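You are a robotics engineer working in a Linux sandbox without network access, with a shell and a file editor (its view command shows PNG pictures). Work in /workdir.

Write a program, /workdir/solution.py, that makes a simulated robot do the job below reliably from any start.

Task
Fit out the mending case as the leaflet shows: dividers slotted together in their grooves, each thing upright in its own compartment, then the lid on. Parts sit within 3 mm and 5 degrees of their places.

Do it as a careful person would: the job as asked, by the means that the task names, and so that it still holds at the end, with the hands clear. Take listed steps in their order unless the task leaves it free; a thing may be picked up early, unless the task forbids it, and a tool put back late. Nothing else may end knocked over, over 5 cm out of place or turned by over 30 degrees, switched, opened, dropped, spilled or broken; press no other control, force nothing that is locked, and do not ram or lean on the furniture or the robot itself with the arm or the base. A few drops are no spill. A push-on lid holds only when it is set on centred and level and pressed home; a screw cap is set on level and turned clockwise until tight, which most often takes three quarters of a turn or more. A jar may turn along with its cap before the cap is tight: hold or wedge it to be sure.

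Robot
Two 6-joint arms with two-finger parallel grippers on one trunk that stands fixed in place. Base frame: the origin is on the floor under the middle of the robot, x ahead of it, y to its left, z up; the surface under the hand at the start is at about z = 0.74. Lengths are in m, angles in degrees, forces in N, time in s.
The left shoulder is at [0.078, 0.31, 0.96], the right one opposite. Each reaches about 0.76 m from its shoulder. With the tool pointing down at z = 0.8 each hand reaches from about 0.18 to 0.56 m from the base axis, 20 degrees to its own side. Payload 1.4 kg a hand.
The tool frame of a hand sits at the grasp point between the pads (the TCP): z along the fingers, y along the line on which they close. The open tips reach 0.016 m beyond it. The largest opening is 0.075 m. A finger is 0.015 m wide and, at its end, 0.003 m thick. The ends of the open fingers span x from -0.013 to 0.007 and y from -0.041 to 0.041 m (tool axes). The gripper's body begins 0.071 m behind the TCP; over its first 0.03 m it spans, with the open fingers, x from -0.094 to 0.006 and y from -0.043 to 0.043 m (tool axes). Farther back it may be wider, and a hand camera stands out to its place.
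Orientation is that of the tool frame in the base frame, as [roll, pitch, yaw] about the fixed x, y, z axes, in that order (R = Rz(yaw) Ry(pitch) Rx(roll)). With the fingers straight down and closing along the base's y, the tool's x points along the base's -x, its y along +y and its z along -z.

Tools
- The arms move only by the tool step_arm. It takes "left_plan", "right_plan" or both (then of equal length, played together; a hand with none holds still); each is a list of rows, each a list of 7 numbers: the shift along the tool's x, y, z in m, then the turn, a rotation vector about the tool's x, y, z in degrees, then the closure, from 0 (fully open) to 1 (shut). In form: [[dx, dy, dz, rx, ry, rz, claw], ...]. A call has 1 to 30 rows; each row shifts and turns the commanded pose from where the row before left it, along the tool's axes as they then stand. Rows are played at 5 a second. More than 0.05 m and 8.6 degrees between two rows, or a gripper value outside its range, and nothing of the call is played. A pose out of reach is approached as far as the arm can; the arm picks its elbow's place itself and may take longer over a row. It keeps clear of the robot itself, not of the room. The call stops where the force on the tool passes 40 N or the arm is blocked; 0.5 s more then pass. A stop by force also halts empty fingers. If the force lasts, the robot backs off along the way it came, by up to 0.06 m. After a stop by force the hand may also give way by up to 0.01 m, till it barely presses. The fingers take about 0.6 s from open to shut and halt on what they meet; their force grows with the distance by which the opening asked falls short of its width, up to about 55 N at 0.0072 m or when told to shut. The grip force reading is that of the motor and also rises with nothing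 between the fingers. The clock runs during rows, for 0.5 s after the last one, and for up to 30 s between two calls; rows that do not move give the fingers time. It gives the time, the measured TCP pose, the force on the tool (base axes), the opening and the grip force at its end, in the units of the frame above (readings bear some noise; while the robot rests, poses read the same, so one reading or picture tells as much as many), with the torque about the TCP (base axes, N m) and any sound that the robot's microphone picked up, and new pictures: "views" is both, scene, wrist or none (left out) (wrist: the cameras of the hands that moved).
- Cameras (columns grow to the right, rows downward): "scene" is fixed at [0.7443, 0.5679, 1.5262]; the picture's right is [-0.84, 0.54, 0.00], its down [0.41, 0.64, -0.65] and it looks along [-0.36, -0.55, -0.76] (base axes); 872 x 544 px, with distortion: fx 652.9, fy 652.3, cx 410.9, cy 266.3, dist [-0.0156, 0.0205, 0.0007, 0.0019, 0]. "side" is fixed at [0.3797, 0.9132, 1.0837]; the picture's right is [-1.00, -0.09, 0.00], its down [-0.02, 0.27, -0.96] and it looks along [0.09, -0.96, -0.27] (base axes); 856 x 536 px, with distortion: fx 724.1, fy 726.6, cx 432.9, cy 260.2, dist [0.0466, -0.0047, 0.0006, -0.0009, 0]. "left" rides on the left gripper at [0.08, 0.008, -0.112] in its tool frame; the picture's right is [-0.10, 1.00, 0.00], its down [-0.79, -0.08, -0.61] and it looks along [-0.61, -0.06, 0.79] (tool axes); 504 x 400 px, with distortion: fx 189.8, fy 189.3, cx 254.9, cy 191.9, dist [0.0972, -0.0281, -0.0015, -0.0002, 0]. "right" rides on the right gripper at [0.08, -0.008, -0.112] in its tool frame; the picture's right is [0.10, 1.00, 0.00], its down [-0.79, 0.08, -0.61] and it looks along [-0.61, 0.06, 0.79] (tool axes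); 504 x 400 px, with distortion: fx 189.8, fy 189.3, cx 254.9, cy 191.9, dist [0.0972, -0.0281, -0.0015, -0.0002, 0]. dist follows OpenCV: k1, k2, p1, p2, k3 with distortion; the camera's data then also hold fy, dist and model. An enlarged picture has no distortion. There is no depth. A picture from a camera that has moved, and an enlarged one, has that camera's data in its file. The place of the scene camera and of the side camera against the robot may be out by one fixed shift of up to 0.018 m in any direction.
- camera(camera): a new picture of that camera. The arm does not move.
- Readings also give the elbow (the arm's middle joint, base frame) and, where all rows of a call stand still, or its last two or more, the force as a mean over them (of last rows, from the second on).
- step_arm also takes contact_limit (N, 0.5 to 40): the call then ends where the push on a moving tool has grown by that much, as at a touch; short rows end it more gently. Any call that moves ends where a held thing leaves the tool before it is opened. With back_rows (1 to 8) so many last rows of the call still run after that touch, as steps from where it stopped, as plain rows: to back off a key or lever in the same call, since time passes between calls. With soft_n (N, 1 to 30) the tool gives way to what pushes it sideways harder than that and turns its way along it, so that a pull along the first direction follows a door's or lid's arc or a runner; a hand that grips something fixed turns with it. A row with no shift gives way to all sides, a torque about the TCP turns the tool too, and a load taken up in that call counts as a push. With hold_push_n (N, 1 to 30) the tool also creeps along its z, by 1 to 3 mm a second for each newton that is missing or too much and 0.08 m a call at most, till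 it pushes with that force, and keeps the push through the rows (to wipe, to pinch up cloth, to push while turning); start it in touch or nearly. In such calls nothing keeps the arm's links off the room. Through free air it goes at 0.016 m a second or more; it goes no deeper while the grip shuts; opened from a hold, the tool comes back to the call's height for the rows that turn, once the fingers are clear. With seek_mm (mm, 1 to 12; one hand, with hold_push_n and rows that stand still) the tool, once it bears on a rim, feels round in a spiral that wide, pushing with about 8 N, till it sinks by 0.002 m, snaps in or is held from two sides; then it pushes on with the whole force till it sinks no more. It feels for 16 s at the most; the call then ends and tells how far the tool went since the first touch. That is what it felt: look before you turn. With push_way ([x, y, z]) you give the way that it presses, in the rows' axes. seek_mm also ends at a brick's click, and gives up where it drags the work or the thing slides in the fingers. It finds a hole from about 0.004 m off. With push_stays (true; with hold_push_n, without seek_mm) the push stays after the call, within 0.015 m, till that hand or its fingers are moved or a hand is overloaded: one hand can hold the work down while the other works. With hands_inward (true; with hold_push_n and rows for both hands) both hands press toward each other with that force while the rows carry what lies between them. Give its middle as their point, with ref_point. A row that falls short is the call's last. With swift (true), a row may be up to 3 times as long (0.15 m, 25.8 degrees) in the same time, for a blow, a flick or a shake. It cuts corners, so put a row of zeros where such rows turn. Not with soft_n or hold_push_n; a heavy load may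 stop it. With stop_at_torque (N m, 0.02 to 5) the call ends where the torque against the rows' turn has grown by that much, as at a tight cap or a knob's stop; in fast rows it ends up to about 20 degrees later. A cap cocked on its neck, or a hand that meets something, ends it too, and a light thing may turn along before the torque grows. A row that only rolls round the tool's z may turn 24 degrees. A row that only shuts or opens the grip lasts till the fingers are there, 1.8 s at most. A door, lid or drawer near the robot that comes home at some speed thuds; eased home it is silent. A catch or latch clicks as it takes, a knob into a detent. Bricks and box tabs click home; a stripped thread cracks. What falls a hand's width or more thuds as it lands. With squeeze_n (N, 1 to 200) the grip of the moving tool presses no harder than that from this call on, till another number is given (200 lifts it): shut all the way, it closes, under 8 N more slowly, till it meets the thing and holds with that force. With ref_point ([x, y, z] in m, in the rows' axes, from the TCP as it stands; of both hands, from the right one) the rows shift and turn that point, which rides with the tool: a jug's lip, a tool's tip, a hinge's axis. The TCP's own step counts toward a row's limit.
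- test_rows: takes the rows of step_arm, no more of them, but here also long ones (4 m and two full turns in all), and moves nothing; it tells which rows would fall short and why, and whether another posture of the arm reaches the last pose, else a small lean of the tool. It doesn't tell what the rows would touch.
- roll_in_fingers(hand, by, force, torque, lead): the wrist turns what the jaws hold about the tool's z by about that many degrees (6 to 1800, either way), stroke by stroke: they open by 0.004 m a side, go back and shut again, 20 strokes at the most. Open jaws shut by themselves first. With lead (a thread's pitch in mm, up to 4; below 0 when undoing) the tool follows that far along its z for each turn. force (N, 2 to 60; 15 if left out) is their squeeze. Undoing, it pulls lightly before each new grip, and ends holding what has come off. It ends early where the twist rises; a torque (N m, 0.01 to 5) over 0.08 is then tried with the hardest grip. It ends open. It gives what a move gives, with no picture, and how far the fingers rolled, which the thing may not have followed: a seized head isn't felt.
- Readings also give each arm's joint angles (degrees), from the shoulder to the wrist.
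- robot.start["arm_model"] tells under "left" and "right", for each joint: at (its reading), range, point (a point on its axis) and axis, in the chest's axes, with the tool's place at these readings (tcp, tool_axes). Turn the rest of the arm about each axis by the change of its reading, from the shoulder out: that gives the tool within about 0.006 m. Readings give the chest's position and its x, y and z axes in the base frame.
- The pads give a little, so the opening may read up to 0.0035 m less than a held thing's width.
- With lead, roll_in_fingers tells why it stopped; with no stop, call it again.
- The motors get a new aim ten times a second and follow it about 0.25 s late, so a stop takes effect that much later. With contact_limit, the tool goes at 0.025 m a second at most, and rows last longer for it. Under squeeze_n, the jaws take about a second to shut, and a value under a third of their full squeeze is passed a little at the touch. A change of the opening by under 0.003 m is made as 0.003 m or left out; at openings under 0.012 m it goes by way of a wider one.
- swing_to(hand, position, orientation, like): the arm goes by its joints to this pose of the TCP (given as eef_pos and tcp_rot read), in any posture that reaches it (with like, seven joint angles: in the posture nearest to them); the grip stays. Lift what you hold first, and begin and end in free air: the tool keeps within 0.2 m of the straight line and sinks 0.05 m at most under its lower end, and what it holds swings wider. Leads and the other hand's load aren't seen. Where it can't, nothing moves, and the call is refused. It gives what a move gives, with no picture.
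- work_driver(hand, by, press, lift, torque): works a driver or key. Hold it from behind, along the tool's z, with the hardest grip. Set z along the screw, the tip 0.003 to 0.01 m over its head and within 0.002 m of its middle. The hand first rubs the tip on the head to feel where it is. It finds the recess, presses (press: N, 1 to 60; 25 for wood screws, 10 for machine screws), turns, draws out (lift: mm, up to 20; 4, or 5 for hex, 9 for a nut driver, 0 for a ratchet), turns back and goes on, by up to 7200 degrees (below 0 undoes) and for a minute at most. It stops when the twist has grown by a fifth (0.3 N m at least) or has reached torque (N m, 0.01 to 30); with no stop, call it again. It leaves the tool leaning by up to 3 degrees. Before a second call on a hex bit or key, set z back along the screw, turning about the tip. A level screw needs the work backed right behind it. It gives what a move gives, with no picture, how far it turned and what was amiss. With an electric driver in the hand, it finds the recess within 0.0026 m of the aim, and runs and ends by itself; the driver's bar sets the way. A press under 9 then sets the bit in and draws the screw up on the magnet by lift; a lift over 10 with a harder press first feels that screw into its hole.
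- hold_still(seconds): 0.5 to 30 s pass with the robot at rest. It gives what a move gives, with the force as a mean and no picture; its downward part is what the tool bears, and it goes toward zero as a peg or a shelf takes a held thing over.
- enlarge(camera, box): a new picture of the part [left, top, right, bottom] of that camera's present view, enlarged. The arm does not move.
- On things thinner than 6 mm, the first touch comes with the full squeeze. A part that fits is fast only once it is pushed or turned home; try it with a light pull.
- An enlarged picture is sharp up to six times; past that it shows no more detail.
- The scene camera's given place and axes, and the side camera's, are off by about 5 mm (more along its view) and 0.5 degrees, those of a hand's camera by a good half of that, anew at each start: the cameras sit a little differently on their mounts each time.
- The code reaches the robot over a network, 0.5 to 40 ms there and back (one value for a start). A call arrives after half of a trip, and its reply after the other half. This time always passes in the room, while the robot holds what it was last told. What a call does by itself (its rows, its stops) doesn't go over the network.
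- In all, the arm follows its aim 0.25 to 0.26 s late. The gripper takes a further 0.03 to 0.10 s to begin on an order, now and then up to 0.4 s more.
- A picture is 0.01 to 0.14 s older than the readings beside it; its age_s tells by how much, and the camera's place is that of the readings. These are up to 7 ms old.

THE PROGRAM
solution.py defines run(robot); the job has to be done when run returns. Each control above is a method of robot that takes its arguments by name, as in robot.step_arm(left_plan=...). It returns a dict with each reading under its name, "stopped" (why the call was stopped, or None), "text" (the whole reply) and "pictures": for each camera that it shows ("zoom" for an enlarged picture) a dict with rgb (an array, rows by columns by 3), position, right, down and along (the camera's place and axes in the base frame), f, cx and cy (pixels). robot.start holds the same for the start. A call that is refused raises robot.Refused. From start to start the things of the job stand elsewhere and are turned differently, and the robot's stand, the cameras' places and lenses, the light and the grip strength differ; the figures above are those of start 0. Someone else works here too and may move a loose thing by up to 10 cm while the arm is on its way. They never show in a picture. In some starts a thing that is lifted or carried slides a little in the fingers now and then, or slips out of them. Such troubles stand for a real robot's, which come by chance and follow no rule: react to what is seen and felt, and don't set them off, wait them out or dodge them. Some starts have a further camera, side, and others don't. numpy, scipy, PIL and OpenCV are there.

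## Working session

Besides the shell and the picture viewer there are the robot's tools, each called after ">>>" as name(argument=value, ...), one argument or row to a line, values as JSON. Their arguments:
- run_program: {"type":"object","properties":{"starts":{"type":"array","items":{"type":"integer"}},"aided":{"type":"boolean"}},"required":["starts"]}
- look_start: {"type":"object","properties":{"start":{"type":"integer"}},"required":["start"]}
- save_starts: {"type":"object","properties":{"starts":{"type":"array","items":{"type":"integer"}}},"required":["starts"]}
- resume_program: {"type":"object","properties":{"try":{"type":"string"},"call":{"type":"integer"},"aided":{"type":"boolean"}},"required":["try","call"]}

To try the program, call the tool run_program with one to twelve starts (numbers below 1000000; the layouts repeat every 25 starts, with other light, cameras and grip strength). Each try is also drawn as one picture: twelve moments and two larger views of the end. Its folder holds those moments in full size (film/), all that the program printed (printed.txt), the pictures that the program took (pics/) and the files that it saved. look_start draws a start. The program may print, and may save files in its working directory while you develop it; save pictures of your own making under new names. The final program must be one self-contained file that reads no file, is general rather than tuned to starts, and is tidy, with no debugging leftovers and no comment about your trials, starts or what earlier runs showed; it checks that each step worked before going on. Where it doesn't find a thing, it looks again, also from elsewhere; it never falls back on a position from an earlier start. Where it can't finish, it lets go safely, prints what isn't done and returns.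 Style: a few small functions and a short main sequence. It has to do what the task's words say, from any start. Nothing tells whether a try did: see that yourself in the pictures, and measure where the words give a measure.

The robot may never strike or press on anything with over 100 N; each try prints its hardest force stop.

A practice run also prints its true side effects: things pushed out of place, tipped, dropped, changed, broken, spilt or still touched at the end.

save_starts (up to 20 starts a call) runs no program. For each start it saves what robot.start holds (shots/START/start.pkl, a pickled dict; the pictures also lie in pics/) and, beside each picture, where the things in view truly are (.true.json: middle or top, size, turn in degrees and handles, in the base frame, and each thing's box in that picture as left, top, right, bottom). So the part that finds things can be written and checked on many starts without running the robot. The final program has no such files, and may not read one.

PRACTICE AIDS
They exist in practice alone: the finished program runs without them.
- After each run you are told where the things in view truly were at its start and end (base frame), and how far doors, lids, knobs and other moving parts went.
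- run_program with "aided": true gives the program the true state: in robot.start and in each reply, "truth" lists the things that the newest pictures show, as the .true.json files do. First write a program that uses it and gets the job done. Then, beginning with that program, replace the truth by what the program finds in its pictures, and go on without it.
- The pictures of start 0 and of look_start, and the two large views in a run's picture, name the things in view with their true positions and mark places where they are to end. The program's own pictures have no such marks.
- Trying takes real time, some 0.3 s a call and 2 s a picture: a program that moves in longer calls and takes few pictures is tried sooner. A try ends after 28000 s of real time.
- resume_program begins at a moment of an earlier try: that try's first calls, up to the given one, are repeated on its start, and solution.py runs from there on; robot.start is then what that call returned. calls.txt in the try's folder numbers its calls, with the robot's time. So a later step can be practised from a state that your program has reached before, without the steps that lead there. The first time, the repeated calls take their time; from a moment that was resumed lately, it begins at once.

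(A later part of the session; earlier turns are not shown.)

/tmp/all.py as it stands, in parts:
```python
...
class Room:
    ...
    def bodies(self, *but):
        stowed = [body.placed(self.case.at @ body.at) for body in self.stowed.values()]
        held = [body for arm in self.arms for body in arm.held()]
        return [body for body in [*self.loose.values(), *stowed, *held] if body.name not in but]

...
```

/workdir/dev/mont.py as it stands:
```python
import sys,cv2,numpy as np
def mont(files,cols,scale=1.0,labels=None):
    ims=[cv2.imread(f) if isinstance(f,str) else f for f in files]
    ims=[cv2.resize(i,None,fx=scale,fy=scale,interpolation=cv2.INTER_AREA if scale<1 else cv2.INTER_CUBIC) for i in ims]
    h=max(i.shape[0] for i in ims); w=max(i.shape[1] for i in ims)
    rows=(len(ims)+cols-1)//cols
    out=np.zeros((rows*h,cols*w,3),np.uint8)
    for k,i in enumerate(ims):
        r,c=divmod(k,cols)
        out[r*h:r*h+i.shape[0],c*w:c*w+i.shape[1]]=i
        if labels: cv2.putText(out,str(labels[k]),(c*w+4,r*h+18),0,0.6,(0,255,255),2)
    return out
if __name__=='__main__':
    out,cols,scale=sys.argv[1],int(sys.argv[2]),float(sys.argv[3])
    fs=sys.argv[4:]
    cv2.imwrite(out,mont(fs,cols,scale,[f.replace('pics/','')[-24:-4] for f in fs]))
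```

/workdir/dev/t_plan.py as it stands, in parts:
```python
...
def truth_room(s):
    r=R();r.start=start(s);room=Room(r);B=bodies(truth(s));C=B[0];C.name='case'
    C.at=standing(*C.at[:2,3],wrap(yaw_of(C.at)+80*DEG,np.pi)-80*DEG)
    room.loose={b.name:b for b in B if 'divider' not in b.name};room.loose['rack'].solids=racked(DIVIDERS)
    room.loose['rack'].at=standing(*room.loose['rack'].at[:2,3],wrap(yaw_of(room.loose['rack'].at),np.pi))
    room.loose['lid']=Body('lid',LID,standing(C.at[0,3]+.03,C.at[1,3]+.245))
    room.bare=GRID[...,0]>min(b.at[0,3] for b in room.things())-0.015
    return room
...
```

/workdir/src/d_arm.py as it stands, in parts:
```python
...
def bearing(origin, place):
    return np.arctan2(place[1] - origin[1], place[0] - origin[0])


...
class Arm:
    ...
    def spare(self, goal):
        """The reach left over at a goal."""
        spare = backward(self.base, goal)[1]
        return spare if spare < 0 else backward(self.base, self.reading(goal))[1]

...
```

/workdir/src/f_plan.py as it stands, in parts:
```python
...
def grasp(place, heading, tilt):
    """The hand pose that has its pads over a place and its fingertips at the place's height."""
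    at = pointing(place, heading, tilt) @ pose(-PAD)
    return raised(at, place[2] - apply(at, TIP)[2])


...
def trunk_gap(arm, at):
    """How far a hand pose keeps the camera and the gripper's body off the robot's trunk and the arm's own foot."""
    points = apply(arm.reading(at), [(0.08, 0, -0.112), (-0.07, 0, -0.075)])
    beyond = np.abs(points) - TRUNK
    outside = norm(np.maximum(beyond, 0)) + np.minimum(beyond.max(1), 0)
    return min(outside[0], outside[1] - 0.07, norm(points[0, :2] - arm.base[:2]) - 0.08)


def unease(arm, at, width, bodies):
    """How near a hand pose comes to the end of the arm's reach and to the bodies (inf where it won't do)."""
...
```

```bash
cd /workdir; cat src/g_handle.py src/h_case.py
```

```text
# ---------------------------------------------------------------- taking and placing by sight

CASE_SLACK = (8, 8, 6, 2, 2, 3)


def refit(room, view, name, slack):
    """Corrects the pose of a loose body by one view; tells whether the view shows it there."""
    body, others = room.loose[name], room.bodies(name)
    fitted, found = fit([view], body, others, slack, (14, 7, 3, 2))
    sure = found * max(resemblance(view, fitted, others))
    note("refit", name, (fitted.at - body.at)[:3, 3] / MM, turn_of(inverse(body.at) @ fitted.at) / DEG, found, sure)
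    if sure > 0.2:
        body.at = fitted.at
    return sure > 0.2


def refit_case(room, view, slack=CASE_SLACK):
    room.case.at = levelled(room.case.at)
    if not refit(room, view, "case", slack):
        raise Trouble("the case is not where it was")


def reach_for(room, arm, name, hold, width, slack):
    """Puts the open fingers round a loose body. hold is the hand's pose in the body's frame."""
    body = room.loose[name]
    body.at = levelled(body.at)
    room.take(arm).grip(width)
    arm.travel(raised(body.at @ hold, 0.045))
    for attempt in range(4):
        view = arm.look()
        if not (refit(room, view, name, slack) or attempt and max(resemblance(view, body, room.bodies(name))) > 0.3):
            raise Trouble(f"the {name} is not where it was")
        if not (attempt or room.fresh or in_place(room, view)):
            raise Trouble("something has been moved")
        goal = body.at @ hold
        if attempt and distance(arm.at, goal) < 2.5 * MM:
            return
        if not attempt:
            arm.move(arm.drawn_in(raised(goal, 0.045)))
        arm.sink(goal, 2 * MM)


def take_up(room, arm, body, width, squeeze):
    """Shuts the fingers on a body that is so wide."""
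    arm.grip(0, squeeze)
    note("grip", body.name, arm.width / MM)
    if not -5 * MM < arm.width - width < 3 * MM:
        raise Trouble(f"the fingers missed the {body.name}")
    at = inverse(arm.at) @ body.at
    at[1, 3] = 0
    arm.load = body.placed(at)
    room.loose.pop(body.name, None)
    room.stowed.pop(body.name, None)


def refit_load(room, arm, views, slack):
    """Corrects by some views how the load sits in the fingers."""
    load, others = arm.held()[0], room.bodies(arm.load.name)
    fitted, found = fit(views, load, others, slack, (8, 4, 2, 1.5), pivot=apply(inverse(arm.load.at), PAD))
    note("load", load.name, (inverse(load.at) @ fitted.at)[:3, 3] / MM, turn_of(inverse(load.at) @ fitted.at) / DEG, found)
    if found < 0.15:
        raise Trouble(f"the {load.name} is not seen in the fingers")
    arm.load.at = inverse(arm.at) @ fitted.at


SHIFTS = np.array([0, 0, 0, -0.5, 0.5, 0, -1, 1, 0, -0.5, 0.5, -1.5, 1.5, 0, -1, 1, -2, 2, 0, 0]) * MM


def watch(room, arm, worker):
    """Brings an arm's camera to where it sees the case from the side, well clear of the working arm's wrist."""
    spots = [viewpoint(arm, room.case.at[:3, 3], -arm.side * swerve, 35, 0.42) for swerve in (20, 35, 50, 65)]
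    wrist = apply(worker.at, -TOOL)
    arm.travel(max(spots, key=lambda at: min(norm(apply(at, [(0, 0, 0), -TOOL / 2]) - wrist).min(), 0.14)))


def side_view(room, arm):
    """An enlarged view of the case and of what is over it, with the case taken to stand where it is known to."""
    view = arm.look(apply(room.case.at, list(itertools.product((-0.11, 0.11), (-0.08, 0.08), (0, 0.08)))))
    case, found = fit([view], room.case, room.bodies("case"), CASE_SLACK, (14, 7, 3, 2, 1.5))
    note("side", (case.at - room.case.at)[:3, 3] / MM, turn_of(inverse(room.case.at) @ case.at) / DEG, found)
    if found < 0.3:
        raise Trouble("the case is not where it was")
    view.at, view.hand.at = (room.case.at @ inverse(case.at) @ at for at in (view.at, view.hand.at))
    return view


def offsets(room, arm, seat):
    """How far each corner of the load is from where it would be at a pose in the case's frame."""
    corners = np.concatenate([solid.corners for solid in arm.load.solids])
    return apply(inverse(room.case.at) @ arm.held()[0].at, corners) - apply(seat, corners)


def misfit(room, arm, seat, slack, watcher=None):
    """The load's offsets from a seat by new views: the hand's own, and the watching arm's if there is one."""
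    views = [arm.look()]
    refit_case(room, views[0])
    refit_load(room, arm, views + ([side_view(room, watcher)] if watcher else []), slack)
    return offsets(room, arm, seat)


def hand_for(room, arm, seat, height=0.0):
    """The hand's pose that has the load at a height over a pose in the case's frame."""
    return room.case.at @ raised(seat, height) @ inverse(arm.load.at)


def find_mouth(room, arm, seat, mouth, measure):
    """Pecks with the load at a close-fitting seat until it is in the seat's mouth, so high over the seat."""
    for shift in SHIFTS:
        aim = seat @ pose((shift, 0, 0))
        arm.sink(hand_for(room, arm, aim, mouth + 4 * MM), 0.9 * MM)
        if norm(measure(aim)[:, :2]).max() < 1.3 * MM:
            arm.move(hand_for(room, arm, aim, mouth - 8 * MM), pace=0.005)
            note("landed", offsets(room, arm, seat).mean(0) / MM)
            if offsets(room, arm, seat)[:, 2].mean() < mouth - 4 * MM:
                return
    raise Trouble(f"the {arm.load.name} does not go in")


def work_in(room, arm, seat, mouth, measure):
    """Works the load into a close-fitting seat and down to its bottom."""
    find_mouth(room, arm, seat, mouth, measure)
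    for attempt, push in enumerate(np.array([6, 6, 10, 16, 22]) * MM):
        arm.move(hand_for(room, arm, seat, -push), pace=0.005)
        if attempt:
            arm.tremble()
        heights = measure(seat)[:, 2]
        if heights.mean() < 1.2 * MM and heights.max() < 2.2 * MM:
            return
    raise Trouble(f"the {arm.load.name} does not go home")


def let_go(arm, gap):
    """Opens the fingers by a gap on each side. Gives the body that they held."""
    body = arm.held()[0]
    arm.load = None
    arm.grip(arm.width + 2 * gap)
    return body


# ---------------------------------------------------------------- the small things

# How high up the fingertips take a thing and how wide it is there, in mm.
GRIPS = {name: (25, 28) for name in THINGS} | {"pin pot": (24, 30), "wax": (22, 30), "stand": (29.5, 11.5), "thimble": (4, 19)}
MIDDLE = np.array([0.3, 0])  # where both arms reach with ease
OPEN_GAP, FREE_GAP = 10 * MM, 3.5 * MM
THING_SLACK, HELD_THING_SLACK = (8, 8, 3, 0.1, 0.1, 0.1), (3, 0.5, 2, 0.5, 4, 0.1)


def plan_carry(room, name, place):
    """The easiest way to take a thing to a place: its unease, the arm and the hand's poses at both ends."""
    height, width = np.array(GRIPS[name]) * MM
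    ways = []
    for arm, tilt in itertools.product([arm for arm in room.arms if not arm.load], np.arange(10, 51, 5) * DEG):
        first, last = (best_grasp(arm, spot + (0, 0, height), tilt, width + 2 * gap, room.bodies(name))
                       for spot, gap in ((room.loose[name].at[:3, 3], OPEN_GAP), (place, FREE_GAP)))
        ways.append((first[0] + last[0] + (tilt / DEG - 20) ** 2 / 600, arm, first[1], last[1]))
    return cheapest(ways)


def pick_thing(room, arm, name, at):
    """Takes a thing with the hand as in a pose."""
    thing, width = room.loose[name], GRIPS[name][1] * MM
    thing.at = standing(*thing.at[:2, 3], yaw_of(at) + np.pi)
    reach_for(room, arm, name, inverse(thing.at) @ at, width + 2 * OPEN_GAP, THING_SLACK)
    take_up(room, arm, thing, width, 25)


def free_spots(room, name, keep_clear, near):
    """Bare places where a thing would be in nothing's way, the handiest first."""
    spots = GRID[::5, ::5][room.bare[::5, ::5] & (GRID[::5, ::5, 0] > TRUNK[0] + 0.09)]
    taken = np.concatenate([keep_clear[keep_clear[:, 2] < TABLE + 0.06],
                            *(apply(body.at, dots(body.solids, 0.02)) for body in room.bodies(name))])
    space = cKDTree(taken[:, :2]).query(spots)[0]
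    span = np.min([norm(spots - arm.base[:2]) for arm in room.arms], axis=0)
    cost = norm(spots - near) + 3 * np.maximum(0.06 - space, 0) + 3 * np.maximum(span - 0.42, 0)
    order = [i for i in np.argsort(cost) if space[i] > 0.04 and span[i] > 0.24]
    return [np.append(spots[i], TABLE) for i in order[:60:3]]


def landing(room, arm, place):
    """The easiest pose for the held thing to stand in at a place, and its unease."""
    name = arm.load.name
    height, width = np.array(GRIPS[name]) * MM
    tilt = np.arccos(-arm.load.at[2, 2])
    cost, at = best_grasp(arm, place + (0, 0, height), tilt, width + 2 * FREE_GAP, room.bodies(name))
    return cost, standing(*place[:2], yaw_of(at) + np.pi, place[2])


def stand_down(room, arm, places):
    """Stands the held thing on the first of some places on the table that the arm reaches."""
    for place in places:
        cost, at = landing(room, arm, place)
        if cost < np.inf:
            break
    else:
        raise Trouble(f"there is no room for the {arm.load.name}")
    arm.travel(raised(at, 0.04) @ inverse(arm.load.at))
    refit_load(room, arm, [arm.look()], HELD_THING_SLACK)
    arm.sink(raised(at, -2 * MM) @ inverse(arm.load.at))
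    thing = let_go(arm, OPEN_GAP)
    room.loose[thing.name] = thing.placed(levelled(thing.at))
    arm.rise(0.045)


def set_aside(room, name, keep_clear, near):
    """Moves a thing to a free place of the table near a point."""
    for place in free_spots(room, name, keep_clear, near):
        cost, arm, first, _ = plan_carry(room, name, place)
        if cost < np.inf:
            note("aside", name, place, cost, arm.name)
            pick_thing(room, arm, name, first)
            return stand_down(room, arm, [place])
    raise Trouble(f"there is no room to set the {name} aside")


def make_room(room, points):
    """Sets aside the things that stand too near to some points."""
    things = room.things()
    for thing, gap in zip(things, gaps(points, things)):
        if gap < 12 * MM:
            set_aside(room, thing.name, points, thing.at[:2, 3])


# ---------------------------------------------------------------- the dividers

# Each divider: its shape, its place in the rack and its place in the case.
DIVIDERS = {
    "first long divider": (LONG, standing(0, 0.035, z=FLOOR), standing(0, 0.022, z=FLOOR)),
    "second long divider": (LONG, standing(0, -0.035, z=FLOOR), standing(0, -0.022, z=FLOOR)),
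    "first short divider": (SHORT, standing(0, 0.07, z=FLOOR), standing(0, 0, np.pi / 2, FLOOR)),
    "second short divider": (SHORT, standing(0, 0, z=FLOOR), standing(-0.048, 0, np.pi / 2, FLOOR)),
    "third short divider": (SHORT, standing(0, -0.07, z=FLOOR), standing(0.048, 0, np.pi / 2, FLOOR)),
}
WALL_GAP = 12 * MM
HELD_DIVIDER_SLACK = (2, 0.3, 2, 0.3, 2, 0.2)


def facing(arm, base, at):
    """A pose in a base frame, turned half round if its x axis would point back at the arm."""
    there = base @ at
    return at if (there[:2, 3] - arm.base[:2]) @ there[:2, 0] > 0 else at @ pose(turn=(0, 0, np.pi))


def edge_hold(along, tilt):
    """The hand's pose on the upper edge of a divider, in the divider's frame."""
    return grasp(np.array([along * MM, 0, 10 * MM]), 0, tilt * DEG)


def plan_divider(room, name, case):
    """The easiest hold on a divider, its pose in the rack, and the points that the hand takes up."""
    arm, rack = room.right, room.loose["rack"].at
    solids, source, seat = DIVIDERS[name]
    source, seat = facing(arm, rack, source), facing(arm, case, seat)
    ways = []
    for along, tilt in itertools.product((-24, -70) if solids is LONG else (0, -6, -44), range(15, 51, 5)):
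        hold = edge_hold(along, tilt)
        ends = rack @ source @ hold, case @ seat @ hold
        points = np.concatenate([apply(at, skin(28)) for at in ends])
        cost = sum(unease(arm, at, 0.028, [room.case.placed(case), room.loose["lid"]]) for at in ends)
        cost += (gaps(points, room.things()) < 12 * MM).sum() / 2 + abs(along) / 60 + (tilt - 25) ** 2 / 600
        ways.append((cost, hold, source, points))
    if cheapest(ways)[0] == np.inf:
        raise Trouble(f"the {name} is out of reach")
    return cheapest(ways)[1:]


def pick_divider(room, name):
    """Takes a divider out of the rack."""
    arm, rack = room.right, room.loose["rack"]
    hold, source, points = plan_divider(room, name, room.case.at)
    make_room(room, points)
    reach_for(room, arm, "rack", source @ hold, 0.028, (8, 8, 5, 1.5, 1.5, 3))
    take_up(room, arm, Body(name, DIVIDERS[name][0], rack.at @ source), 4 * MM, 200)
    rack.solids = racked([other for other in DIVIDERS if other != name and other not in room.slotted])
    arm.rise(0.015, 0.005)


def racked(names):
    """The rack with some of the dividers in it, as one list of solids."""
    return RACK + [solid.moved(DIVIDERS[name][1]) for name in names for solid in DIVIDERS[name][0]]


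# ---------------------------------------------------------------- drawing the case within reach of both arms

def ways_to(start, end):
    """Two ways for the case to slide: straight, and towards the robot first. Each is a list of poses."""
    first, last = (np.append(at[:2, 3], yaw_of(start) + yaw_of(inverse(start) @ at)) for at in (start, end))
    for stops in ([first, last], [first, np.array([last[0], first[1], last[2]]), last]):
        yield [standing(*place) for one, two in zip(stops, stops[1:])
               for place in np.linspace(one, two, int(norm((two - one) * (1, 1, 0.13)) / 0.02) + 2)[1:]]


def reach_cost(room, case):
    """How hard it is for the right arm to reach the dividers' seats, and for the left to set the lid on."""
    jobs = [(room.right, seat, -24 if solids is LONG else -6) for solids, _, seat in DIVIDERS.values()]
    cost = 0
    for arm, seat, along in [*jobs, (room.left, pose((0, 0, 0.08)), -10)]:
        at = case @ facing(arm, case, seat)
        spares = [(arm.spare(at @ edge_hold(along, tilt)), extra) for tilt, extra in ((35, 0), (43, 0.8))]
        cost += min((4 * np.exp(-spare / (10 * MM)) + extra for spare, extra in spares if spare > 10 * MM), default=np.inf)
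        if cost == np.inf:
            break
    return cost


def plan_slide(room):
    """The way for the case to a place that both arms reach, with the least to set aside for it."""
    start, things = levelled(room.case.at), room.things()
    fixed, outside = [room.loose["rack"], room.loose["lid"]], dots(CASE[4:8], 0.015)
    outside = outside[(outside[:, 2] > 0.01) & (np.abs(outside[:, :2]) / (0.107, 0.077) > 1).any(1)]
    allowed = np.minimum(gaps(apply(start, outside), fixed) - MM, 12 * MM)
    edge = np.percentile(GRID[room.bare.argmax(0), 0, 0][np.abs(GRID[0, :, 1]) < 0.25], 80) - 0.02
    best = reach_cost(room, start) - 1, []
    shifts = itertools.product(np.arange(0, -0.27, -0.015), np.arange(0.03, -0.3, -0.03), np.arange(-30, 31, 10) * DEG)
    for cost, (x, y, turn) in sorted((6 * np.hypot(*shift[:2]) + abs(shift[2]), shift) for shift in shifts):
        end = pose((x, y, 0)) @ start @ pose(turn=(0, 0, turn))
        if cost < best[0] and apply(end, outside)[:, 0].min() > edge and (cost := cost + reach_cost(room, end)) < best[0]:
            for way in ways_to(start, end):
                points = np.concatenate([apply(at, outside) for at in way])
                if (gaps(points, fixed) > allowed).all():
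                    best = cheapest([best, (cost + 0.6 * (gaps(points, things) < 12 * MM).sum() + len(way) / 100, way)])
    if best[0] == np.inf:
        raise Trouble("the case cannot be brought within reach")
    return best[1], np.concatenate([apply(at, outside) for at in [start, *best[1]]])


def plan_pinch(room, way):
    """The easiest hold on one of the case's walls for a slide, and the points that the hand takes up."""
    arm, stops, ways = room.left, [levelled(room.case.at), *way], []
    walls = ([standing(x, y, z=0.008) for x in (-0.07, -0.024, 0.024, 0.07) for y in (-0.068, 0.068)]
             + [standing(x, y, np.pi / 2, 0.008) for x in (-0.098, 0.098) for y in (-0.04, 0, 0.04)])
    for wall, tilt in itertools.product(walls, range(10, 46, 7)):
        hold = facing(arm, stops[0], wall) @ edge_hold(0, tilt)
        cost = max(unease(arm, at @ hold, 8 * MM + 2 * WALL_GAP, [room.loose["rack"], room.loose["lid"]])
                   for at in (stops[0], stops[len(stops) // 2], stops[-1]))
        lever = abs(np.cross(apply(stops[0], wall[:3, 3]) - stops[0][:3, 3], stops[-1][:3, 3] - stops[0][:3, 3])[2])
        ways.append((cost + 60 * lever + (tilt - 20) ** 2 / 600, hold))
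    cost, hold = cheapest(ways)
    if cost == np.inf:
        raise Trouble("the case is out of reach")
    return hold, np.concatenate([apply(at @ hold, skin(32)) for at in stops])


def draw_case(room):
    """Slides the case by its wall to where both arms can work in it."""
    arm = room.left
    way, swept = plan_slide(room)
    if not way:
        return
    hold, hand = plan_pinch(room, way)
    make_room(room, np.concatenate([swept, hand, *(plan_divider(room, name, way[-1])[2] for name in DIVIDERS)]))
    reach_for(room, arm, "case", hold, 8 * MM + 2 * WALL_GAP, CASE_SLACK)
    arm.grip(0)
    if not 3 * MM < arm.width < 16 * MM:
        raise Trouble("the fingers missed the case's wall")
    hold = inverse(levelled(room.case.at)) @ arm.at
    arm.move(*(at @ hold for at in way), pace=0.02)
    arm.grip(8 * MM + 2 * WALL_GAP)
    room.case.at = levelled(arm.at @ inverse(hold))
    arm.rise(0.07)
    refit_case(room, arm.look(), (15, 15, 6, 2, 2, 8))
```

```bash
cd /workdir; cat src/i_jobs.py src/k_main.py; cat dev/lib.py dev/live.py dev/t_all.py dev/wrap.py dev/moves.py
```

```text
# ---------------------------------------------------------------- the steps of the leaflet

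# Each thing's place in the case.
CELLS = dict(zip(THINGS, (standing(x, y, z=FLOOR) for y in (0.044, 0, -0.044) for x in (-0.072, -0.024, 0.024, 0.072))))
SHADE = 0.011  # in the fingers' shade a thing looks smaller, and so farther off, by this share


def slot_in(room, name):
    """Takes a divider from the rack into its grooves."""
    arm = room.right
    if not arm.load:
        pick_divider(room, name)
    seat = facing(arm, room.case.at, DIVIDERS[name][2])
    room.take(arm).travel(hand_for(room, arm, seat, 0.045))
    watch(room, room.left, arm)
    measure = functools.partial(misfit, room, arm, slack=HELD_DIVIDER_SLACK, watcher=room.left)
    measure(seat)
    work_in(room, arm, seat, RIM - FLOOR, measure)
    let_go(arm, 6 * MM)
    room.case.solids = room.case.solids + [solid.moved(seat) for solid in DIVIDERS[name][0]]
    room.slotted.append(name)
    arm.rise(0.04)


def seat_of(room, name):
    """A thing's place in the case's frame."""
    return raised(room.stowed["stand"].at, 24 * MM) if name == "thimble" else CELLS[name]


def close_view(room, arm, seats):
    """An enlarged view of some seats in the case, whose pose is corrected on the way."""
    wide = arm.look()
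    refit_case(room, wide)
    box = list(itertools.product((-0.035, 0.035), (-0.035, 0.035), (0, 0.05)))
    view = arm.look(np.concatenate([apply(room.case.at @ seat, box) for seat in seats]))
    room.case.at = fit([wide, view], room.case, room.bodies("case"), (2, 2, 2, 1, 1, 1), (2, 1.5, 1))[0].at
    return view


def sight_stowed(room, views, name):
    """Corrects by some views where a thing stands in the case. Tells how sure that is."""
    body, others, ways = room.stowed[name], room.bodies(name), []
    for shift in np.array([(0, 0, 0), (3, 0, 0), (-3, 0, 0), (0, 3, 0), (0, -3, 0)]) * MM:
        fitted, found = fit(views, body.placed(room.case.at @ pose(shift) @ body.at), others, (4, 4, 0.2, 0.1, 0.1, 0.1), (6, 3, 1.5, 1))
        ways.append((-found * max(max(resemblance(view, fitted, others)) for view in views), inverse(room.case.at) @ fitted.at))
    doubt, at = cheapest(ways)
    body.at = standing(*at[:2, 3], yaw_of(at), body.at[2, 3])
    return -doubt


def off_centre(room, name):
    return norm((room.stowed[name].at - seat_of(room, name))[:2, 3])


def put_in(room, arm):
    """Stands the held thing on its seat, and takes hold of it again as long as it stands off centre."""
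    name, hold = arm.load.name, inverse(arm.load.at)
    seat = seat_of(room, name)
    heading = yaw_of(inverse(room.case.at) @ landing(room, arm, (room.case.at @ seat)[:3, 3])[1])
    seat = standing(*seat[:2, 3], heading, seat[2, 3])
    arm.travel(hand_for(room, arm, seat, 0.04))
    misfit(room, arm, seat, HELD_THING_SLACK)
    arm.load.at[:3, 3] += SHADE * (arm.eye - arm.load.at)[:3, 3]
    for attempt in range(5):
        arm.sink(hand_for(room, arm, seat, 4 * MM), 1.2 * MM)
        arm.move(hand_for(room, arm, seat, -2 * MM), pace=0.004)
        if offsets(room, arm, seat)[:, 2].mean() > 7 * MM:
            raise Trouble(f"the {name} does not come down in its place")
        room.stowed[name] = let_go(arm, FREE_GAP).placed(seat)
        arm.rise(0.05, 0.012)
        sure = sight_stowed(room, [close_view(room, arm, [seat])], name)
        note("stood", name, (room.stowed[name].at - seat)[:3, 3] / MM, sure)
        if sure < 0.12:
            raise Trouble(f"the {name} does not stand in its place")
        if off_centre(room, name) < (1.6 + 0.2 * attempt) * MM:
            return
        take_again(room, arm, name, hold)
    raise Trouble(f"the {name} cannot be centred")


def take_again(room, arm, name, hold):
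    """Takes hold of a thing that stands in the case. hold is the hand's pose in the thing's frame."""
    thing = room.stowed[name].placed(room.case.at @ room.stowed[name].at)
    arm.sink(thing.at @ hold, 1.2 * MM)
    take_up(room, arm, thing, GRIPS[name][1] * MM, 25)


def stow(room, name):
    """Takes a thing from the table to its place in the case, by way of the middle if one arm does not reach both."""
    place = (room.case.at @ seat_of(room, name))[:3, 3]
    if plan_carry(room, name, place)[0] > 8:
        set_aside(room, name, np.zeros((0, 3)), MIDDLE)
    cost, arm, first, _ = plan_carry(room, name, place)
    if cost == np.inf:
        raise Trouble(f"the {name} is out of reach")
    note("stow", name, cost, arm.name, np.arccos(-first[2, 2]) / DEG)
    pick_thing(room, arm, name, first)
    put_in(room, arm)


def review(room):
    """Looks closely at the things in the case from both sides. Those that are not there count as stowed no longer."""
    views = []
    for arm in room.arms:
        room.take(arm).travel(viewpoint(arm, room.case.at[:3, 3], 0, 0, 0.22))
        for side in (-1, 1):
            view = close_view(room, arm, [standing(side * x, y) for x in (0.024, 0.072) for y in (-0.044, 0.044)])
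            views.append((view, inverse(room.case.at) @ view.at, inverse(room.case.at) @ view.hand.at))
    for view, *poses in views:
        view.at, view.hand.at = room.case.at @ poses
    for name in list(room.stowed):
        sure = sight_stowed(room, [view for view, *_ in views], name)
        note("review", name, (room.stowed[name].at - seat_of(room, name))[:3, 3] / MM, sure)
        if sure < 0.12:
            del room.stowed[name]


HELD_LID_SLACK = (4, 4, 4, 2, 2, 2)
LID_SEATS = standing(0, 0, 0, LEDGE), standing(0, 0, np.pi, LEDGE)


def plan_lid(room):
    """The easiest hold on the lid's handle, and the handle's width there."""
    arm, lid, ways = room.left, levelled(room.loose["lid"].at), []
    for quarter, seat, tilt in itertools.product(range(4), LID_SEATS, range(10, 46, 5)):
        hold, width = grasp(np.array([0, 0, 0.054]), quarter * np.pi / 2, tilt * DEG), (0.017, 0.06)[quarter % 2]
        ends = lid @ hold, room.case.at @ seat @ hold, room.case.at @ raised(seat, 0.04) @ hold
        cost = sum(unease(arm, at, width, []) for at in ends) + (tilt - 20) ** 2 / 600 + quarter % 2 * 0.5
        ways.append((cost + yaw_of(inverse(lid) @ room.case.at @ seat) ** 2, hold, width))
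    if cheapest(ways)[0] == np.inf:
        raise Trouble("the lid is out of reach")
    return cheapest(ways)[1:]


def lid_misfit(room, seat):
    """The lid's offsets from a seat, as the other hand's camera sees them: the lid hides the case from its own."""
    refit_load(room, room.left, [side_view(room, room.right)], HELD_LID_SLACK)
    return offsets(room, room.left, seat)


def shut(room, name):
    """Sets the lid on the case and presses it home."""
    arm = room.left
    if not arm.load:
        hold, width = plan_lid(room)
        reach_for(room, arm, name, hold, min(width + 2 * OPEN_GAP, FULL_WIDTH), CASE_SLACK)
        take_up(room, arm, room.loose[name], width, 200)
        arm.rise(0.03, 0.008)
    seat = min(LID_SEATS, key=lambda seat: unease(arm, hand_for(room, arm, seat), arm.width, []))
    room.take(arm).travel(hand_for(room, arm, seat, 0.06), 0.15)
    watch(room, room.right, arm)
    lid_misfit(room, seat)
    work_in(room, arm, seat, RIM - LEDGE, functools.partial(lid_misfit, room))
    arm.move(hand_for(room, arm, seat, -0.04), hand_for(room, arm, seat), pace=0.008)
    room.stowed[name] = let_go(arm, OPEN_GAP).placed(seat)
    arm.rise(0.06)


# ---------------------------------------------------------------- when something goes wrong

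def back_off(room):
    """Empty fingers open, the hands rise, and a small thing that is still held is stood on the table."""
    for arm in room.arms:
        if arm.closure == 1 and not arm.load:
            arm.grip(max(arm.width + 2 * FREE_GAP, 0.02))
        if arm.at[2, 3] < TABLE + 0.1:
            arm.rise(0.05, 0.008)
    for arm in room.arms:
        if arm.load and arm.load.name in THINGS:
            stand_down(room, room.take(arm), free_spots(room, arm.load.name, np.zeros((0, 3)), arm.at[:2, 3]))


def take_stock(room):
    """Looks again at where everything is."""
    views = [view for arm in room.arms for view in overlook(room.take(arm))]
    for name, body in list(room.loose.items()):
        fitted, sure = confirm(views, body.placed(levelled(body.at)), room.bodies(name))
        note("stock", name, (fitted.at - body.at)[:3, 3] / MM, sure)
        if sure > 0.3:
            body.at = fitted.at
        else:
            seek(room, name, body.solids, views)
    if room.stowed:
        review(room)
    for name, solids in {"lid": LID, **THINGS}.items():
        if name not in [body.name for body in room.bodies()]:
            seek(room, name, solids, views)
    room.fresh = True


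# ---------------------------------------------------------------- the job

def next_step(room):
    """The first step of the leaflet that is still to do, and the part that it is about."""
    steps = [(slot_in, name) for name in DIVIDERS] + [(stow, name) for name in THINGS] + [(shut, "lid")]
    return next(((step, name) for step, name in steps if name not in [*room.slotted, *room.stowed]), (None, None))
import sys,glob,pickle,os
__name__=__name__
sys.path.insert(0,'/workdir/dev')
for _f in sorted(glob.glob('/workdir/src/[a-y]_*.py')): exec(compile(open(_f).read(),_f,'exec'),globals())
from common import start,truth,loadpic
from mont import mont
np.set_printoptions(precision=2,suppress=True,linewidth=220)
def draw(view,bodies,others=(),k=1,gain=None,reach=None):
    g=gain or 190/view.white.mean()
    im=np.clip(view.rgb[:,:,::-1]*g,0,255).astype(np.uint8).copy()
    if k!=1: im=cv2.resize(im,None,fx=k,fy=k,interpolation=cv2.INTER_CUBIC)
    P=lambda u:(int(((u[0]+.5)*k-.5)*16),int(((u[1]+.5)*k-.5)*16))
    for b in bodies:
        rest=[o for o in [*bodies,*others] if o is not b]
        o=outline(view,b,rest)
        if o is None: continue
        for u in o[1]: cv2.circle(im,P(u),14,(255,255,0),-1,cv2.LINE_AA,4)
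        if reach:
            m=edge_marks(view,b,rest,reach*MM)
            for u,w in zip(m[2],m[4]):
                if w>0.2: cv2.circle(im,P(u),12,(0,0,255),-1,cv2.LINE_AA,4)
    return im
def crop(view,body,others=(),size=0.035,px=120,reach=None,more=()):
    P=apply(body.at,np.mean([s.middle for s in body.solids],0));u=view.pixels(P[None])[0];h=size*view.focal[0]/norm(P-view.at[:3,3]);k=px/2/h
    M=np.array([[k,0,px/2-k*u[0]],[0,k,px/2-k*u[1]]]);im=cv2.warpAffine(np.clip(view.tones[:,:,::-1]*1.7,0,255).astype(np.uint8),M,(px,px),flags=cv2.INTER_CUBIC)
    for b in [body,*more]:
        rest=[o for o in [body,*more,*others] if o is not b];o=outline(view,b,rest)
        if o is None: continue
        for q in o[1]@M[:,:2].T+M[:,2]: cv2.circle(im,tuple((q*16).astype(int)),14,(255,255,0),-1,cv2.LINE_AA,4)
        if reach:
            m=edge_marks(view,b,rest,reach*MM)
            for q in (m[2]@M[:,:2].T+M[:,2])[m[4]>.2]: cv2.circle(im,tuple((q*16).astype(int)),12,(0,0,255),-1,cv2.LINE_AA,4)
    return im
def note(*a):
    print(' '.join('%.2f'%x if isinstance(x,(float,np.floating)) else np.array2string(x,precision=1 if np.abs(x).max()>1 or len(x)!=3 else 3,separator=' ') if isinstance(x,np.ndarray) else str(x) for x in a),flush=True)
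# development harness: logging, checkpoints
from lib import *
import lib,traceback,time
from wrap import Log
def checkpoint(robot,room,tag,quiet=False):
    n=len(robot.log)-1
    for a in room.arms: a.robot=None
    pickle.dump(room,open(f'room_{tag}.pkl','wb'))
    for a in room.arms: a.robot=robot
    lib.note('cp' if quiet else 'checkpoint',tag,'call',n,'cpu %.0f'%time.process_time(),'real %.0f'%(time.time()-robot.t0))
def restore(robot,path):
    room=pickle.load(open('/workdir/runs/'+path,'rb'))
    for a in room.arms:
        a.robot=robot
        if not hasattr(a,'camera'): a.camera=View(start(5)['pictures'][a.name]);a.camera.at=np.eye(4)
    return room
def true(robot,word,frame='mending case'):
    T=[t for t in getattr(robot,'truth',[])];C=[t for t in T if t['name']==frame]
    if not C: return
    C=standing(*C[0]['centre'][:2],wrap(C[0]['yaw']*DEG+80*DEG,np.pi)-80*DEG)
    for t in T:
        if word in t['name']:
            p=apply(inverse(C),t['centre'])*1000
            if abs(p[0])<120 and abs(p[1])<90: print('   TRUE',t['name'],p.round(1),'yaw %.1f'%(wrap(t['yaw']*DEG-yaw_of(C),np.pi/2)/DEG),{k:v for k,v in t.items() if k not in('name','centre','yaw','box','size')})
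def reanchor(robot,a):
    a.lag=np.zeros(6);a.note(robot.swing_to(hand=a.name,position=a.aim[:3,3].tolist(),orientation=Rotation.from_matrix(a.aim[:3,:3]).as_euler('xyz',degrees=True).tolist()))
LOOKS=[]
def record(quiet=('refit','load')):
    """Keeps for each look the view (less its picture) and the bodies as fitted after it."""
    import copy
    old=lib.Arm.look
    def look(a,*p):
        v=old(a,*p);w=copy.copy(v);w.rgb=None;w.live=v;w.call=len(a.robot.log)-1;w.truth=getattr(a.robot,'truth',None);w.arm=a.name;w.bodies=[];w.load=[];LOOKS.append(w);return v
    lib.Arm.look=look
    def hooked(f):
        def hook(room,*a,**k):
            try: return f(room,*a,**k)
            finally:
                for w in LOOKS[-2:]:
                    if w is LOOKS[-1] or w.call==LOOKS[-1].call-1: w.at=w.live.at;w.bodies=[b.placed(b.at.copy()) for b in room.bodies()];w.load=[x.load.name for x in room.arms if x.load]
                for w in LOOKS[-8:-2]: w.live=None
        return hook
    for n in('refit','refit_load'): setattr(lib,n,hooked(getattr(lib,n)))
    n0=lib.note;F=open('notes.txt','w')
    def note(*a):
        o=sys.stdout;sys.stdout=F;n0('[%d]'%(len(LOOKS)-1),*a);sys.stdout=o
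        if a[0] not in quiet and a[0]!='cp': n0(*a)
    lib.note=note
def finish(robot):
    for w in LOOKS: w.live=None
    robot.save();pickle.dump(LOOKS,open('looks.pkl','wb'));print('calls',len(robot.log),'looks',len(LOOKS),'cpu %.0f'%time.process_time(),'real %.0f'%(time.time()-robot.t0))
def looks(run):
    from wrap import loadlog
    d=sorted(glob.glob(f'/workdir/runs/{run}*'))[0];L=loadlog(d);S=pickle.load(open(d+'/looks.pkl','rb'))
    for v in S: v.rgb=cv2.imread([*L[v.call][2]['pictures'].values()][0]['file'])[:,:,::-1].astype(np.float32)
    return S
def overlay(v,names=None,k=2,reach=None):
    names=names or [b.name for b in v.bodies]
    return draw(v,[b for b in v.bodies if b.name in names],[b for b in v.bodies if b.name not in names],k=k,reach=reach)
def versus(robot,room,body):
    """True less estimated middle of a body, in the case's frame."""
    T=robot.truth;C=[t for t in T if t['name']=='mending case']
    if not C: return None
    y=C[0]['yaw']*DEG;y+=np.pi*round(wrap(yaw_of(room.case.at)-y)/np.pi);C=standing(*C[0]['centre'][:2],y)
    c=np.concatenate([s.corners for s in body.solids]);e=apply(inverse(room.case.at)@body.at,(c.min(0)+c.max(0))/2)
    d=min((apply(inverse(C),t['centre'])-e for t in T if t['name']!='mending case'),key=norm,default=np.ones(3))
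    return d/MM if norm(d)<.015 else None
def watch_misfit():
    old=lib.misfit
    def misfit(room,arm,seat,*a,**k):
        m=old(room,arm,seat,*a,**k);d=versus(arm.robot,room,arm.held()[0]);R=seat[:3,:3];n=m@R/MM
        print('  x %.1f y %.1f..%.1f z %.1f..%.1f'%(n[:,0].mean(),n[:,1].min(),n[:,1].max(),n[:,2].min(),n[:,2].max()),'' if d is None else 'true-est %s'%(d@R).round(1));return m
    lib.misfit=misfit
# offline dry run of the planning on true layouts
from t_plan import *
import lib
def aside(room,name,keep,near):
    for place in free_spots(room,name,keep,near):
        c=plan_carry(room,name,place)[0]
        if c<np.inf: room.loose[name].at=standing(*place[:2]);return c
    raise Trouble('no room for '+name)
def room_for(room,pts):
    T=room.things();n=0
    for t,g in zip(T,gaps(pts,T)):
        if g<.012: aside(room,t.name,pts,t.at[:2,3]);n+=1
    return n
for s in [int(a) for a in sys.argv[1:]] or range(25):
    room=truth_room(s);t=time.time();out=[]
    try:
        way,swept=plan_slide(room);n=0
        if way:
            hold,hand=plan_pinch(room,way);n=room_for(room,np.concatenate([swept,hand,*(plan_divider(room,k,way[-1])[2] for k in DIVIDERS)]));room.case.at=way[-1]
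        for k in DIVIDERS: n+=room_for(room,plan_divider(room,k,room.case.at)[2])
        room.loose['rack'].solids=RACK
        for k in THINGS:
            if k not in room.loose: out.append('?');room.stowed[k]=Body(k,THINGS[k],seat_of(room,k));continue
            seat=seat_of(room,k);P=(room.case.at@seat)[:3,3];c=plan_carry(room,k,P);r=''
            if c[0]>8: r='R%.0f>%.0f>'%(c[0],aside(room,k,np.zeros((0,3)),MIDDLE));c=plan_carry(room,k,P)
            out.append(r+('%s%.0f:%.1f'%(c[1].name[0],np.arccos(-c[2][2,2])/DEG,c[0]) if c[0]<np.inf else 'INF'))
            room.stowed[k]=room.loose.pop(k).placed(seat)
    except Trouble as e: out.append('TROUBLE '+str(e))
    print(s,n,*out,'%.0fs'%(time.time()-t),flush=True)
# development wrappers: logging and replay
import pickle,time,numpy as np
class Log:
    def __init__(s,robot): s._r=robot; s.start=robot.start; s.Refused=robot.Refused; s.log=[]; s._add('start',{},robot.start); s.t0=time.time()
    def _add(s,name,kw,r):
        s.log.append((name,kw,dict(r)))
        if 'truth' in r and r['truth']: s.truth=r['truth']
    def __getattr__(s,name):
        def f(**kw):
            r=getattr(s._r,name)(**kw); s._add(name,kw,r); return r
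        return f
    def save(s):
        import cv2
        out=[]
        for n,kw,r in s.log:
            r=dict(r);r['pictures']={c:{k:v for k,v in p.items() if k!='rgb'} for c,p in r.get('pictures',{}).items()};out.append((n,kw,r))
        pickle.dump(out,open('log.pkl','wb'))
def loadlog(d):
    import glob,cv2,os
    L=pickle.load(open(d+'/log.pkl','rb'));F={}
    for f in sorted(glob.glob(d+'/pics/*.png')): F.setdefault(os.path.basename(f)[:-4].split('_',1)[1],[]).append(f)
    for k in F: F[k].sort(key=lambda f:int(os.path.basename(f).split('_')[0]))
    for n,kw,r in L[::-1]:
        for c,p in r['pictures'].items(): p['file']=F[c].pop() if F.get(c) else None
    return L
def filled(r):
    import cv2
    r=dict(r);r['pictures']={c:dict(p,rgb=cv2.imread(p['file'])[:,:,::-1].copy()) for c,p in r['pictures'].items() if p['file']};return r
class End(BaseException): pass
class Replay:
    """Plays back a log; skips logged moves that the program does not make."""
    Refused=RuntimeError
    def __init__(s,d,stop=10**9): s.log=loadlog(d);s.start=filled(s.log[0][2]);s.i=0;s.stop=stop;s.truth=s.start.get('truth')
    def __getattr__(s,name):
        def f(**kw):
            if name not in('camera','enlarge') and s.i+1<len(s.log) and s.log[s.i+1][0] in('camera','enlarge'):
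                return [r for n,k,r in s.log[:s.i+1] if 't' in r][-1]
            while True:
                s.i+=1
                if s.i>=min(len(s.log),s.stop): raise End()
                if name not in('camera','enlarge') or s.log[s.i][0]==name: break
            r=filled(s.log[s.i][2])
            if r.get('truth'): s.truth=r['truth']
            return r
        return f
# lists changes of true places that happened with no hand near, and all stops and sounds
from live import *
from wrap import loadlog
for run in sys.argv[1:]:
    L=loadlog('runs/'+run);last={};out=[]
    for i,(n,k,r) in enumerate(L):
        if r.get('stopped') or 'heard' in r.get('text','') or 'out of reach' in r.get('text',''): out.append(f"{i}:"+' '.join(l[:110] for l in r['text'].split('\n') if 'heard' in l or 'reach' in l or 'stopped' in l))
        for t in r.get('truth',[]) or []:
            if 'divider' in t['name']: continue
            p=np.array(t['centre']);o=last.get(t['name'])
            if o is not None and norm(p-o[0])>.005:
                near=min((norm(np.array(x[2][a+'_eef_pos'])-o[0]) for x in L[o[1]:i+1] if 'left_eef_pos' in x[2] for a in('left','right')),default=1)
                if near>(.15 if 'mend' in t['name'] else .05) and o[0][2]<.77 or t['tilt']>8: out.append(f"{o[1]}-{i}:{t['name'][:9]} {((p-o[0])*1000).round().astype(int).tolist()} tilt {t['tilt']} hand {near:.2f} t={L[i][2].get('t')}")
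            last[t['name']]=p,i
    print(run,*out,sep='\n   ')
```

```bash
cd /workdir; cat dev/t_plan.py; dev/py - <<'EOF'
import sys; sys.argv=['x']
from lib import *
exec(open('dev/t_plan.py').read().split('if __name__')[0])
room=truth_room(3)
for n,b in room.loose.items(): print(n,b.at[:2,3].round(3))
h,w=np.array(GRIPS['wax'])*MM
p=room.loose['wax'].at[:3,3]+(0,0,h)
for arm in room.arms:
  for tilt in (0,5,10,20,30,40):
    row=[]
    for sw in range(-108,109,12):
        at=grasp(p,bearing(arm.base,p)+sw*DEG,tilt*DEG)
        row.append('%4.0f/%4.0f/%s'%(arm.spare(at)/MM,trunk_gap(arm,at)/MM,'%.1f'%unease(arm,at,w+.02,room.bodies('wax'))))
    print(arm.name,tilt,*row)
EOF
```

```text
from lib import *
from col2 import bodies
import time
class R: pass
def truth_room(s):
    r=R();r.start=start(s);room=Room(r);B=bodies(truth(s));C=B[0];C.name='case'
    C.at=standing(*C.at[:2,3],wrap(yaw_of(C.at)+80*DEG,np.pi)-80*DEG)
    room.loose={b.name:b for b in B if 'divider' not in b.name};room.loose['rack'].solids=racked(DIVIDERS)
    room.loose['rack'].at=standing(*room.loose['rack'].at[:2,3],wrap(yaw_of(room.loose['rack'].at),np.pi))
    room.loose['lid']=Body('lid',LID,standing(C.at[0,3]+.03,C.at[1,3]+.245))
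    room.bare=GRID[...,0]>min(b.at[0,3] for b in room.things())-0.015
    return room
if __name__=='__main__':
  for s in [int(a) for a in sys.argv[1:]] or range(25):
    room=truth_room(s);t=time.time()
    try:
        way,swept=plan_slide(room);end=way[-1] if way else room.case.at;pts=[swept];h=''
        if way: hold,hand=plan_pinch(room,way);pts.append(hand);h='pinch %s t%.0f'%((hold[:2,3]*1000).round(),np.arccos(-hold[2,2])/DEG)
        n0=(gaps(swept,room.things())<.012).sum()
        D=[plan_divider(room,n,end) for n in DIVIDERS];n=(gaps(np.concatenate(pts+[d[3] for d in D]),room.things())<.012).sum()
        print(s,(room.case.at[:2,3]*1000).round(),'move',((end-room.case.at)[:2,3]*1000).round(),'%.0f'%(yaw_of(inverse(room.case.at)@end)/DEG),h,'aside',n0,n,' '.join('%.0f/%.0f'%(apply(d[0],PAD)[0]*1000,np.arccos(-d[0][2,2])/DEG) for d in D),'%.1fs'%(time.time()-t))
    except Trouble as e: print(s,'TROUBLE',e)
case [0.51 0.23]
grey wool [0.34 0.21]
brown wool [0.3 0.4]
blue wool [0.29 0.06]
black wool [ 0.33 -0.09]
red button tube [0.34 0.5 ]
white button tube [0.53 0.38]
green button tube [0.35 0.03]
needle case [0.4  0.09]
pin pot [0.33 0.14]
wax [0.25 0.17]
rack [0.58 0.  ]
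lid [0.54 0.47]
left 0   29/ -65/inf   34/ -55/inf   38/ -43/inf   42/ -30/inf   46/ -16/inf   49/  -2/inf   51/  11/1.9   53/  24/0.4   54/  20/0.6   54/  20/0.6   54/  20/0.6   53/  20/0.6   51/  20/0.6   49/  20/0.6   46/  20/0.6   42/  20/0.6   38/  21/0.6   34/  19/0.7   29/   6/inf
left 5   21/ -59/inf   34/ -50/inf   36/ -40/inf   38/ -28/inf   40/ -16/inf   41/  -4/inf   43/   9/2.6   43/  16/1.1   44/  13/1.5   44/  13/1.5   44/  13/1.5   43/  13/1.5   43/  13/1.5   41/  13/1.5   40/  13/1.5   38/  13/1.5   36/  13/1.5   34/  16/1.0   21/   4/inf
left 10   13/ -53/inf   35/ -45/inf   35/ -36/inf   35/ -26/inf   35/ -15/inf   34/  -5/inf   34/   6/inf   34/   6/inf   34/   5/inf   34/   5/inf   34/   5/inf   34/   5/inf   34/   5/inf   34/   5/inf   35/   5/inf   35/   5/inf   35/   5/inf   35/  12/1.8   13/   2/inf
left 20   -4/ -39/inf   20/ -34/inf   35/ -28/inf   30/ -21/inf   26/ -14/inf   22/  -7/inf   18/   0/inf   16/  -5/inf   14/ -13/inf   14/ -13/inf   14/ -13/inf   16/ -13/inf   18/ -13/inf   22/ -13/inf   26/ -13/inf   30/ -13/inf   35/ -13/inf   20/   3/inf   -4/  -2/inf
left 30  -22/ -24/inf    2/ -22/inf   28/ -19/inf   28/ -16/inf   19/ -12/inf   11/  -9/inf    4/  -6/inf   -2/ -12/inf   -5/ -34/inf   -6/ -34/inf   -5/ -34/inf   -2/ -34/inf    4/ -34/inf   11/ -34/inf   19/ -34/inf   28/ -34/inf   28/ -26/inf    2/  -4/inf  -22/  -7/inf
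left 40  -41/ -10/inf  -18/ -10/inf    8/ -10/inf   29/ -10/inf   16/ -11/inf    2/ -11/inf  -10/ -12/inf  -19/ -17/inf  -24/ -40/inf  -26/ -57/inf  -24/ -57/inf  -19/ -57/inf  -10/ -57/inf    2/ -57/inf   16/ -57/inf   29/ -52/inf    8/ -32/inf  -18/ -12/inf  -41/ -11/inf
right 0   17/  20/0.6   25/  20/0.6   17/  20/0.6    9/  20/1.4    1/  20/inf   -6/  19/inf  -11/  19/inf  -15/  18/inf  -18/  19/inf  -18/   6/inf  -18/  -7/inf  -15/ -20/inf  -11/ -32/inf   -6/ -44/inf    1/ -54/inf    9/ -64/inf   17/ -72/inf   25/ -77/inf   17/ -79/inf
right 5   14/  13/1.5   24/  13/1.5   20/  13/1.5   16/  13/1.5   12/  13/1.5    9/  13/1.5    6/  13/1.8    5/  13/2.3    3/  15/2.7    3/  10/inf    3/  -2/inf    5/ -14/inf    6/ -27/inf    9/ -39/inf   12/ -49/inf   16/ -58/inf   20/ -65/inf   24/ -70/inf   14/ -72/inf
right 10   10/   5/inf   22/   5/inf   22/   5/inf   23/   5/inf   23/   5/inf   24/   5/inf   24/   5/inf   24/   5/inf   24/   5/inf   24/   7/inf   24/  -3/inf   24/ -14/inf   24/ -25/inf   24/ -35/inf   23/ -44/inf   23/ -52/inf   22/ -58/inf   22/ -62/inf   10/ -64/inf
right 20    1/ -13/inf   16/ -13/inf   25/ -13/inf   35/ -13/inf   44/ -13/inf   52/ -13/inf   59/ -13/inf   61/ -13/inf   62/  -8/inf   63/   1/inf   64/  -6/inf   64/ -13/inf   59/ -20/inf   52/ -27/inf   44/ -33/inf   35/ -39/inf   25/ -43/inf   16/ -45/inf    1/ -46/inf
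right 30  -19/ -35/inf    6/ -34/inf   26/ -34/inf   45/ -34/inf   53/ -34/inf   54/ -34/inf   56/ -34/inf   58/ -34/inf   61/ -15/inf   63/  -5/inf   66/  -9/inf   68/ -12/inf   71/ -15/inf   72/ -19/inf   64/ -22/inf   45/ -24/inf   26/ -26/inf    6/ -27/inf  -19/ -33/inf
right 40  -31/ -58/inf  -15/ -58/inf   23/ -57/inf   45/ -57/inf   46/ -57/inf   48/ -57/inf   51/ -57/inf   55/ -42/inf   59/ -20/inf   63/ -12/inf   68/ -11/inf   72/ -11/inf   75/ -11/inf   78/ -10/inf   80/ -10/inf   52/ -10/inf   23/  -9/inf  -15/ -12/inf  -31/ -25/inf
```

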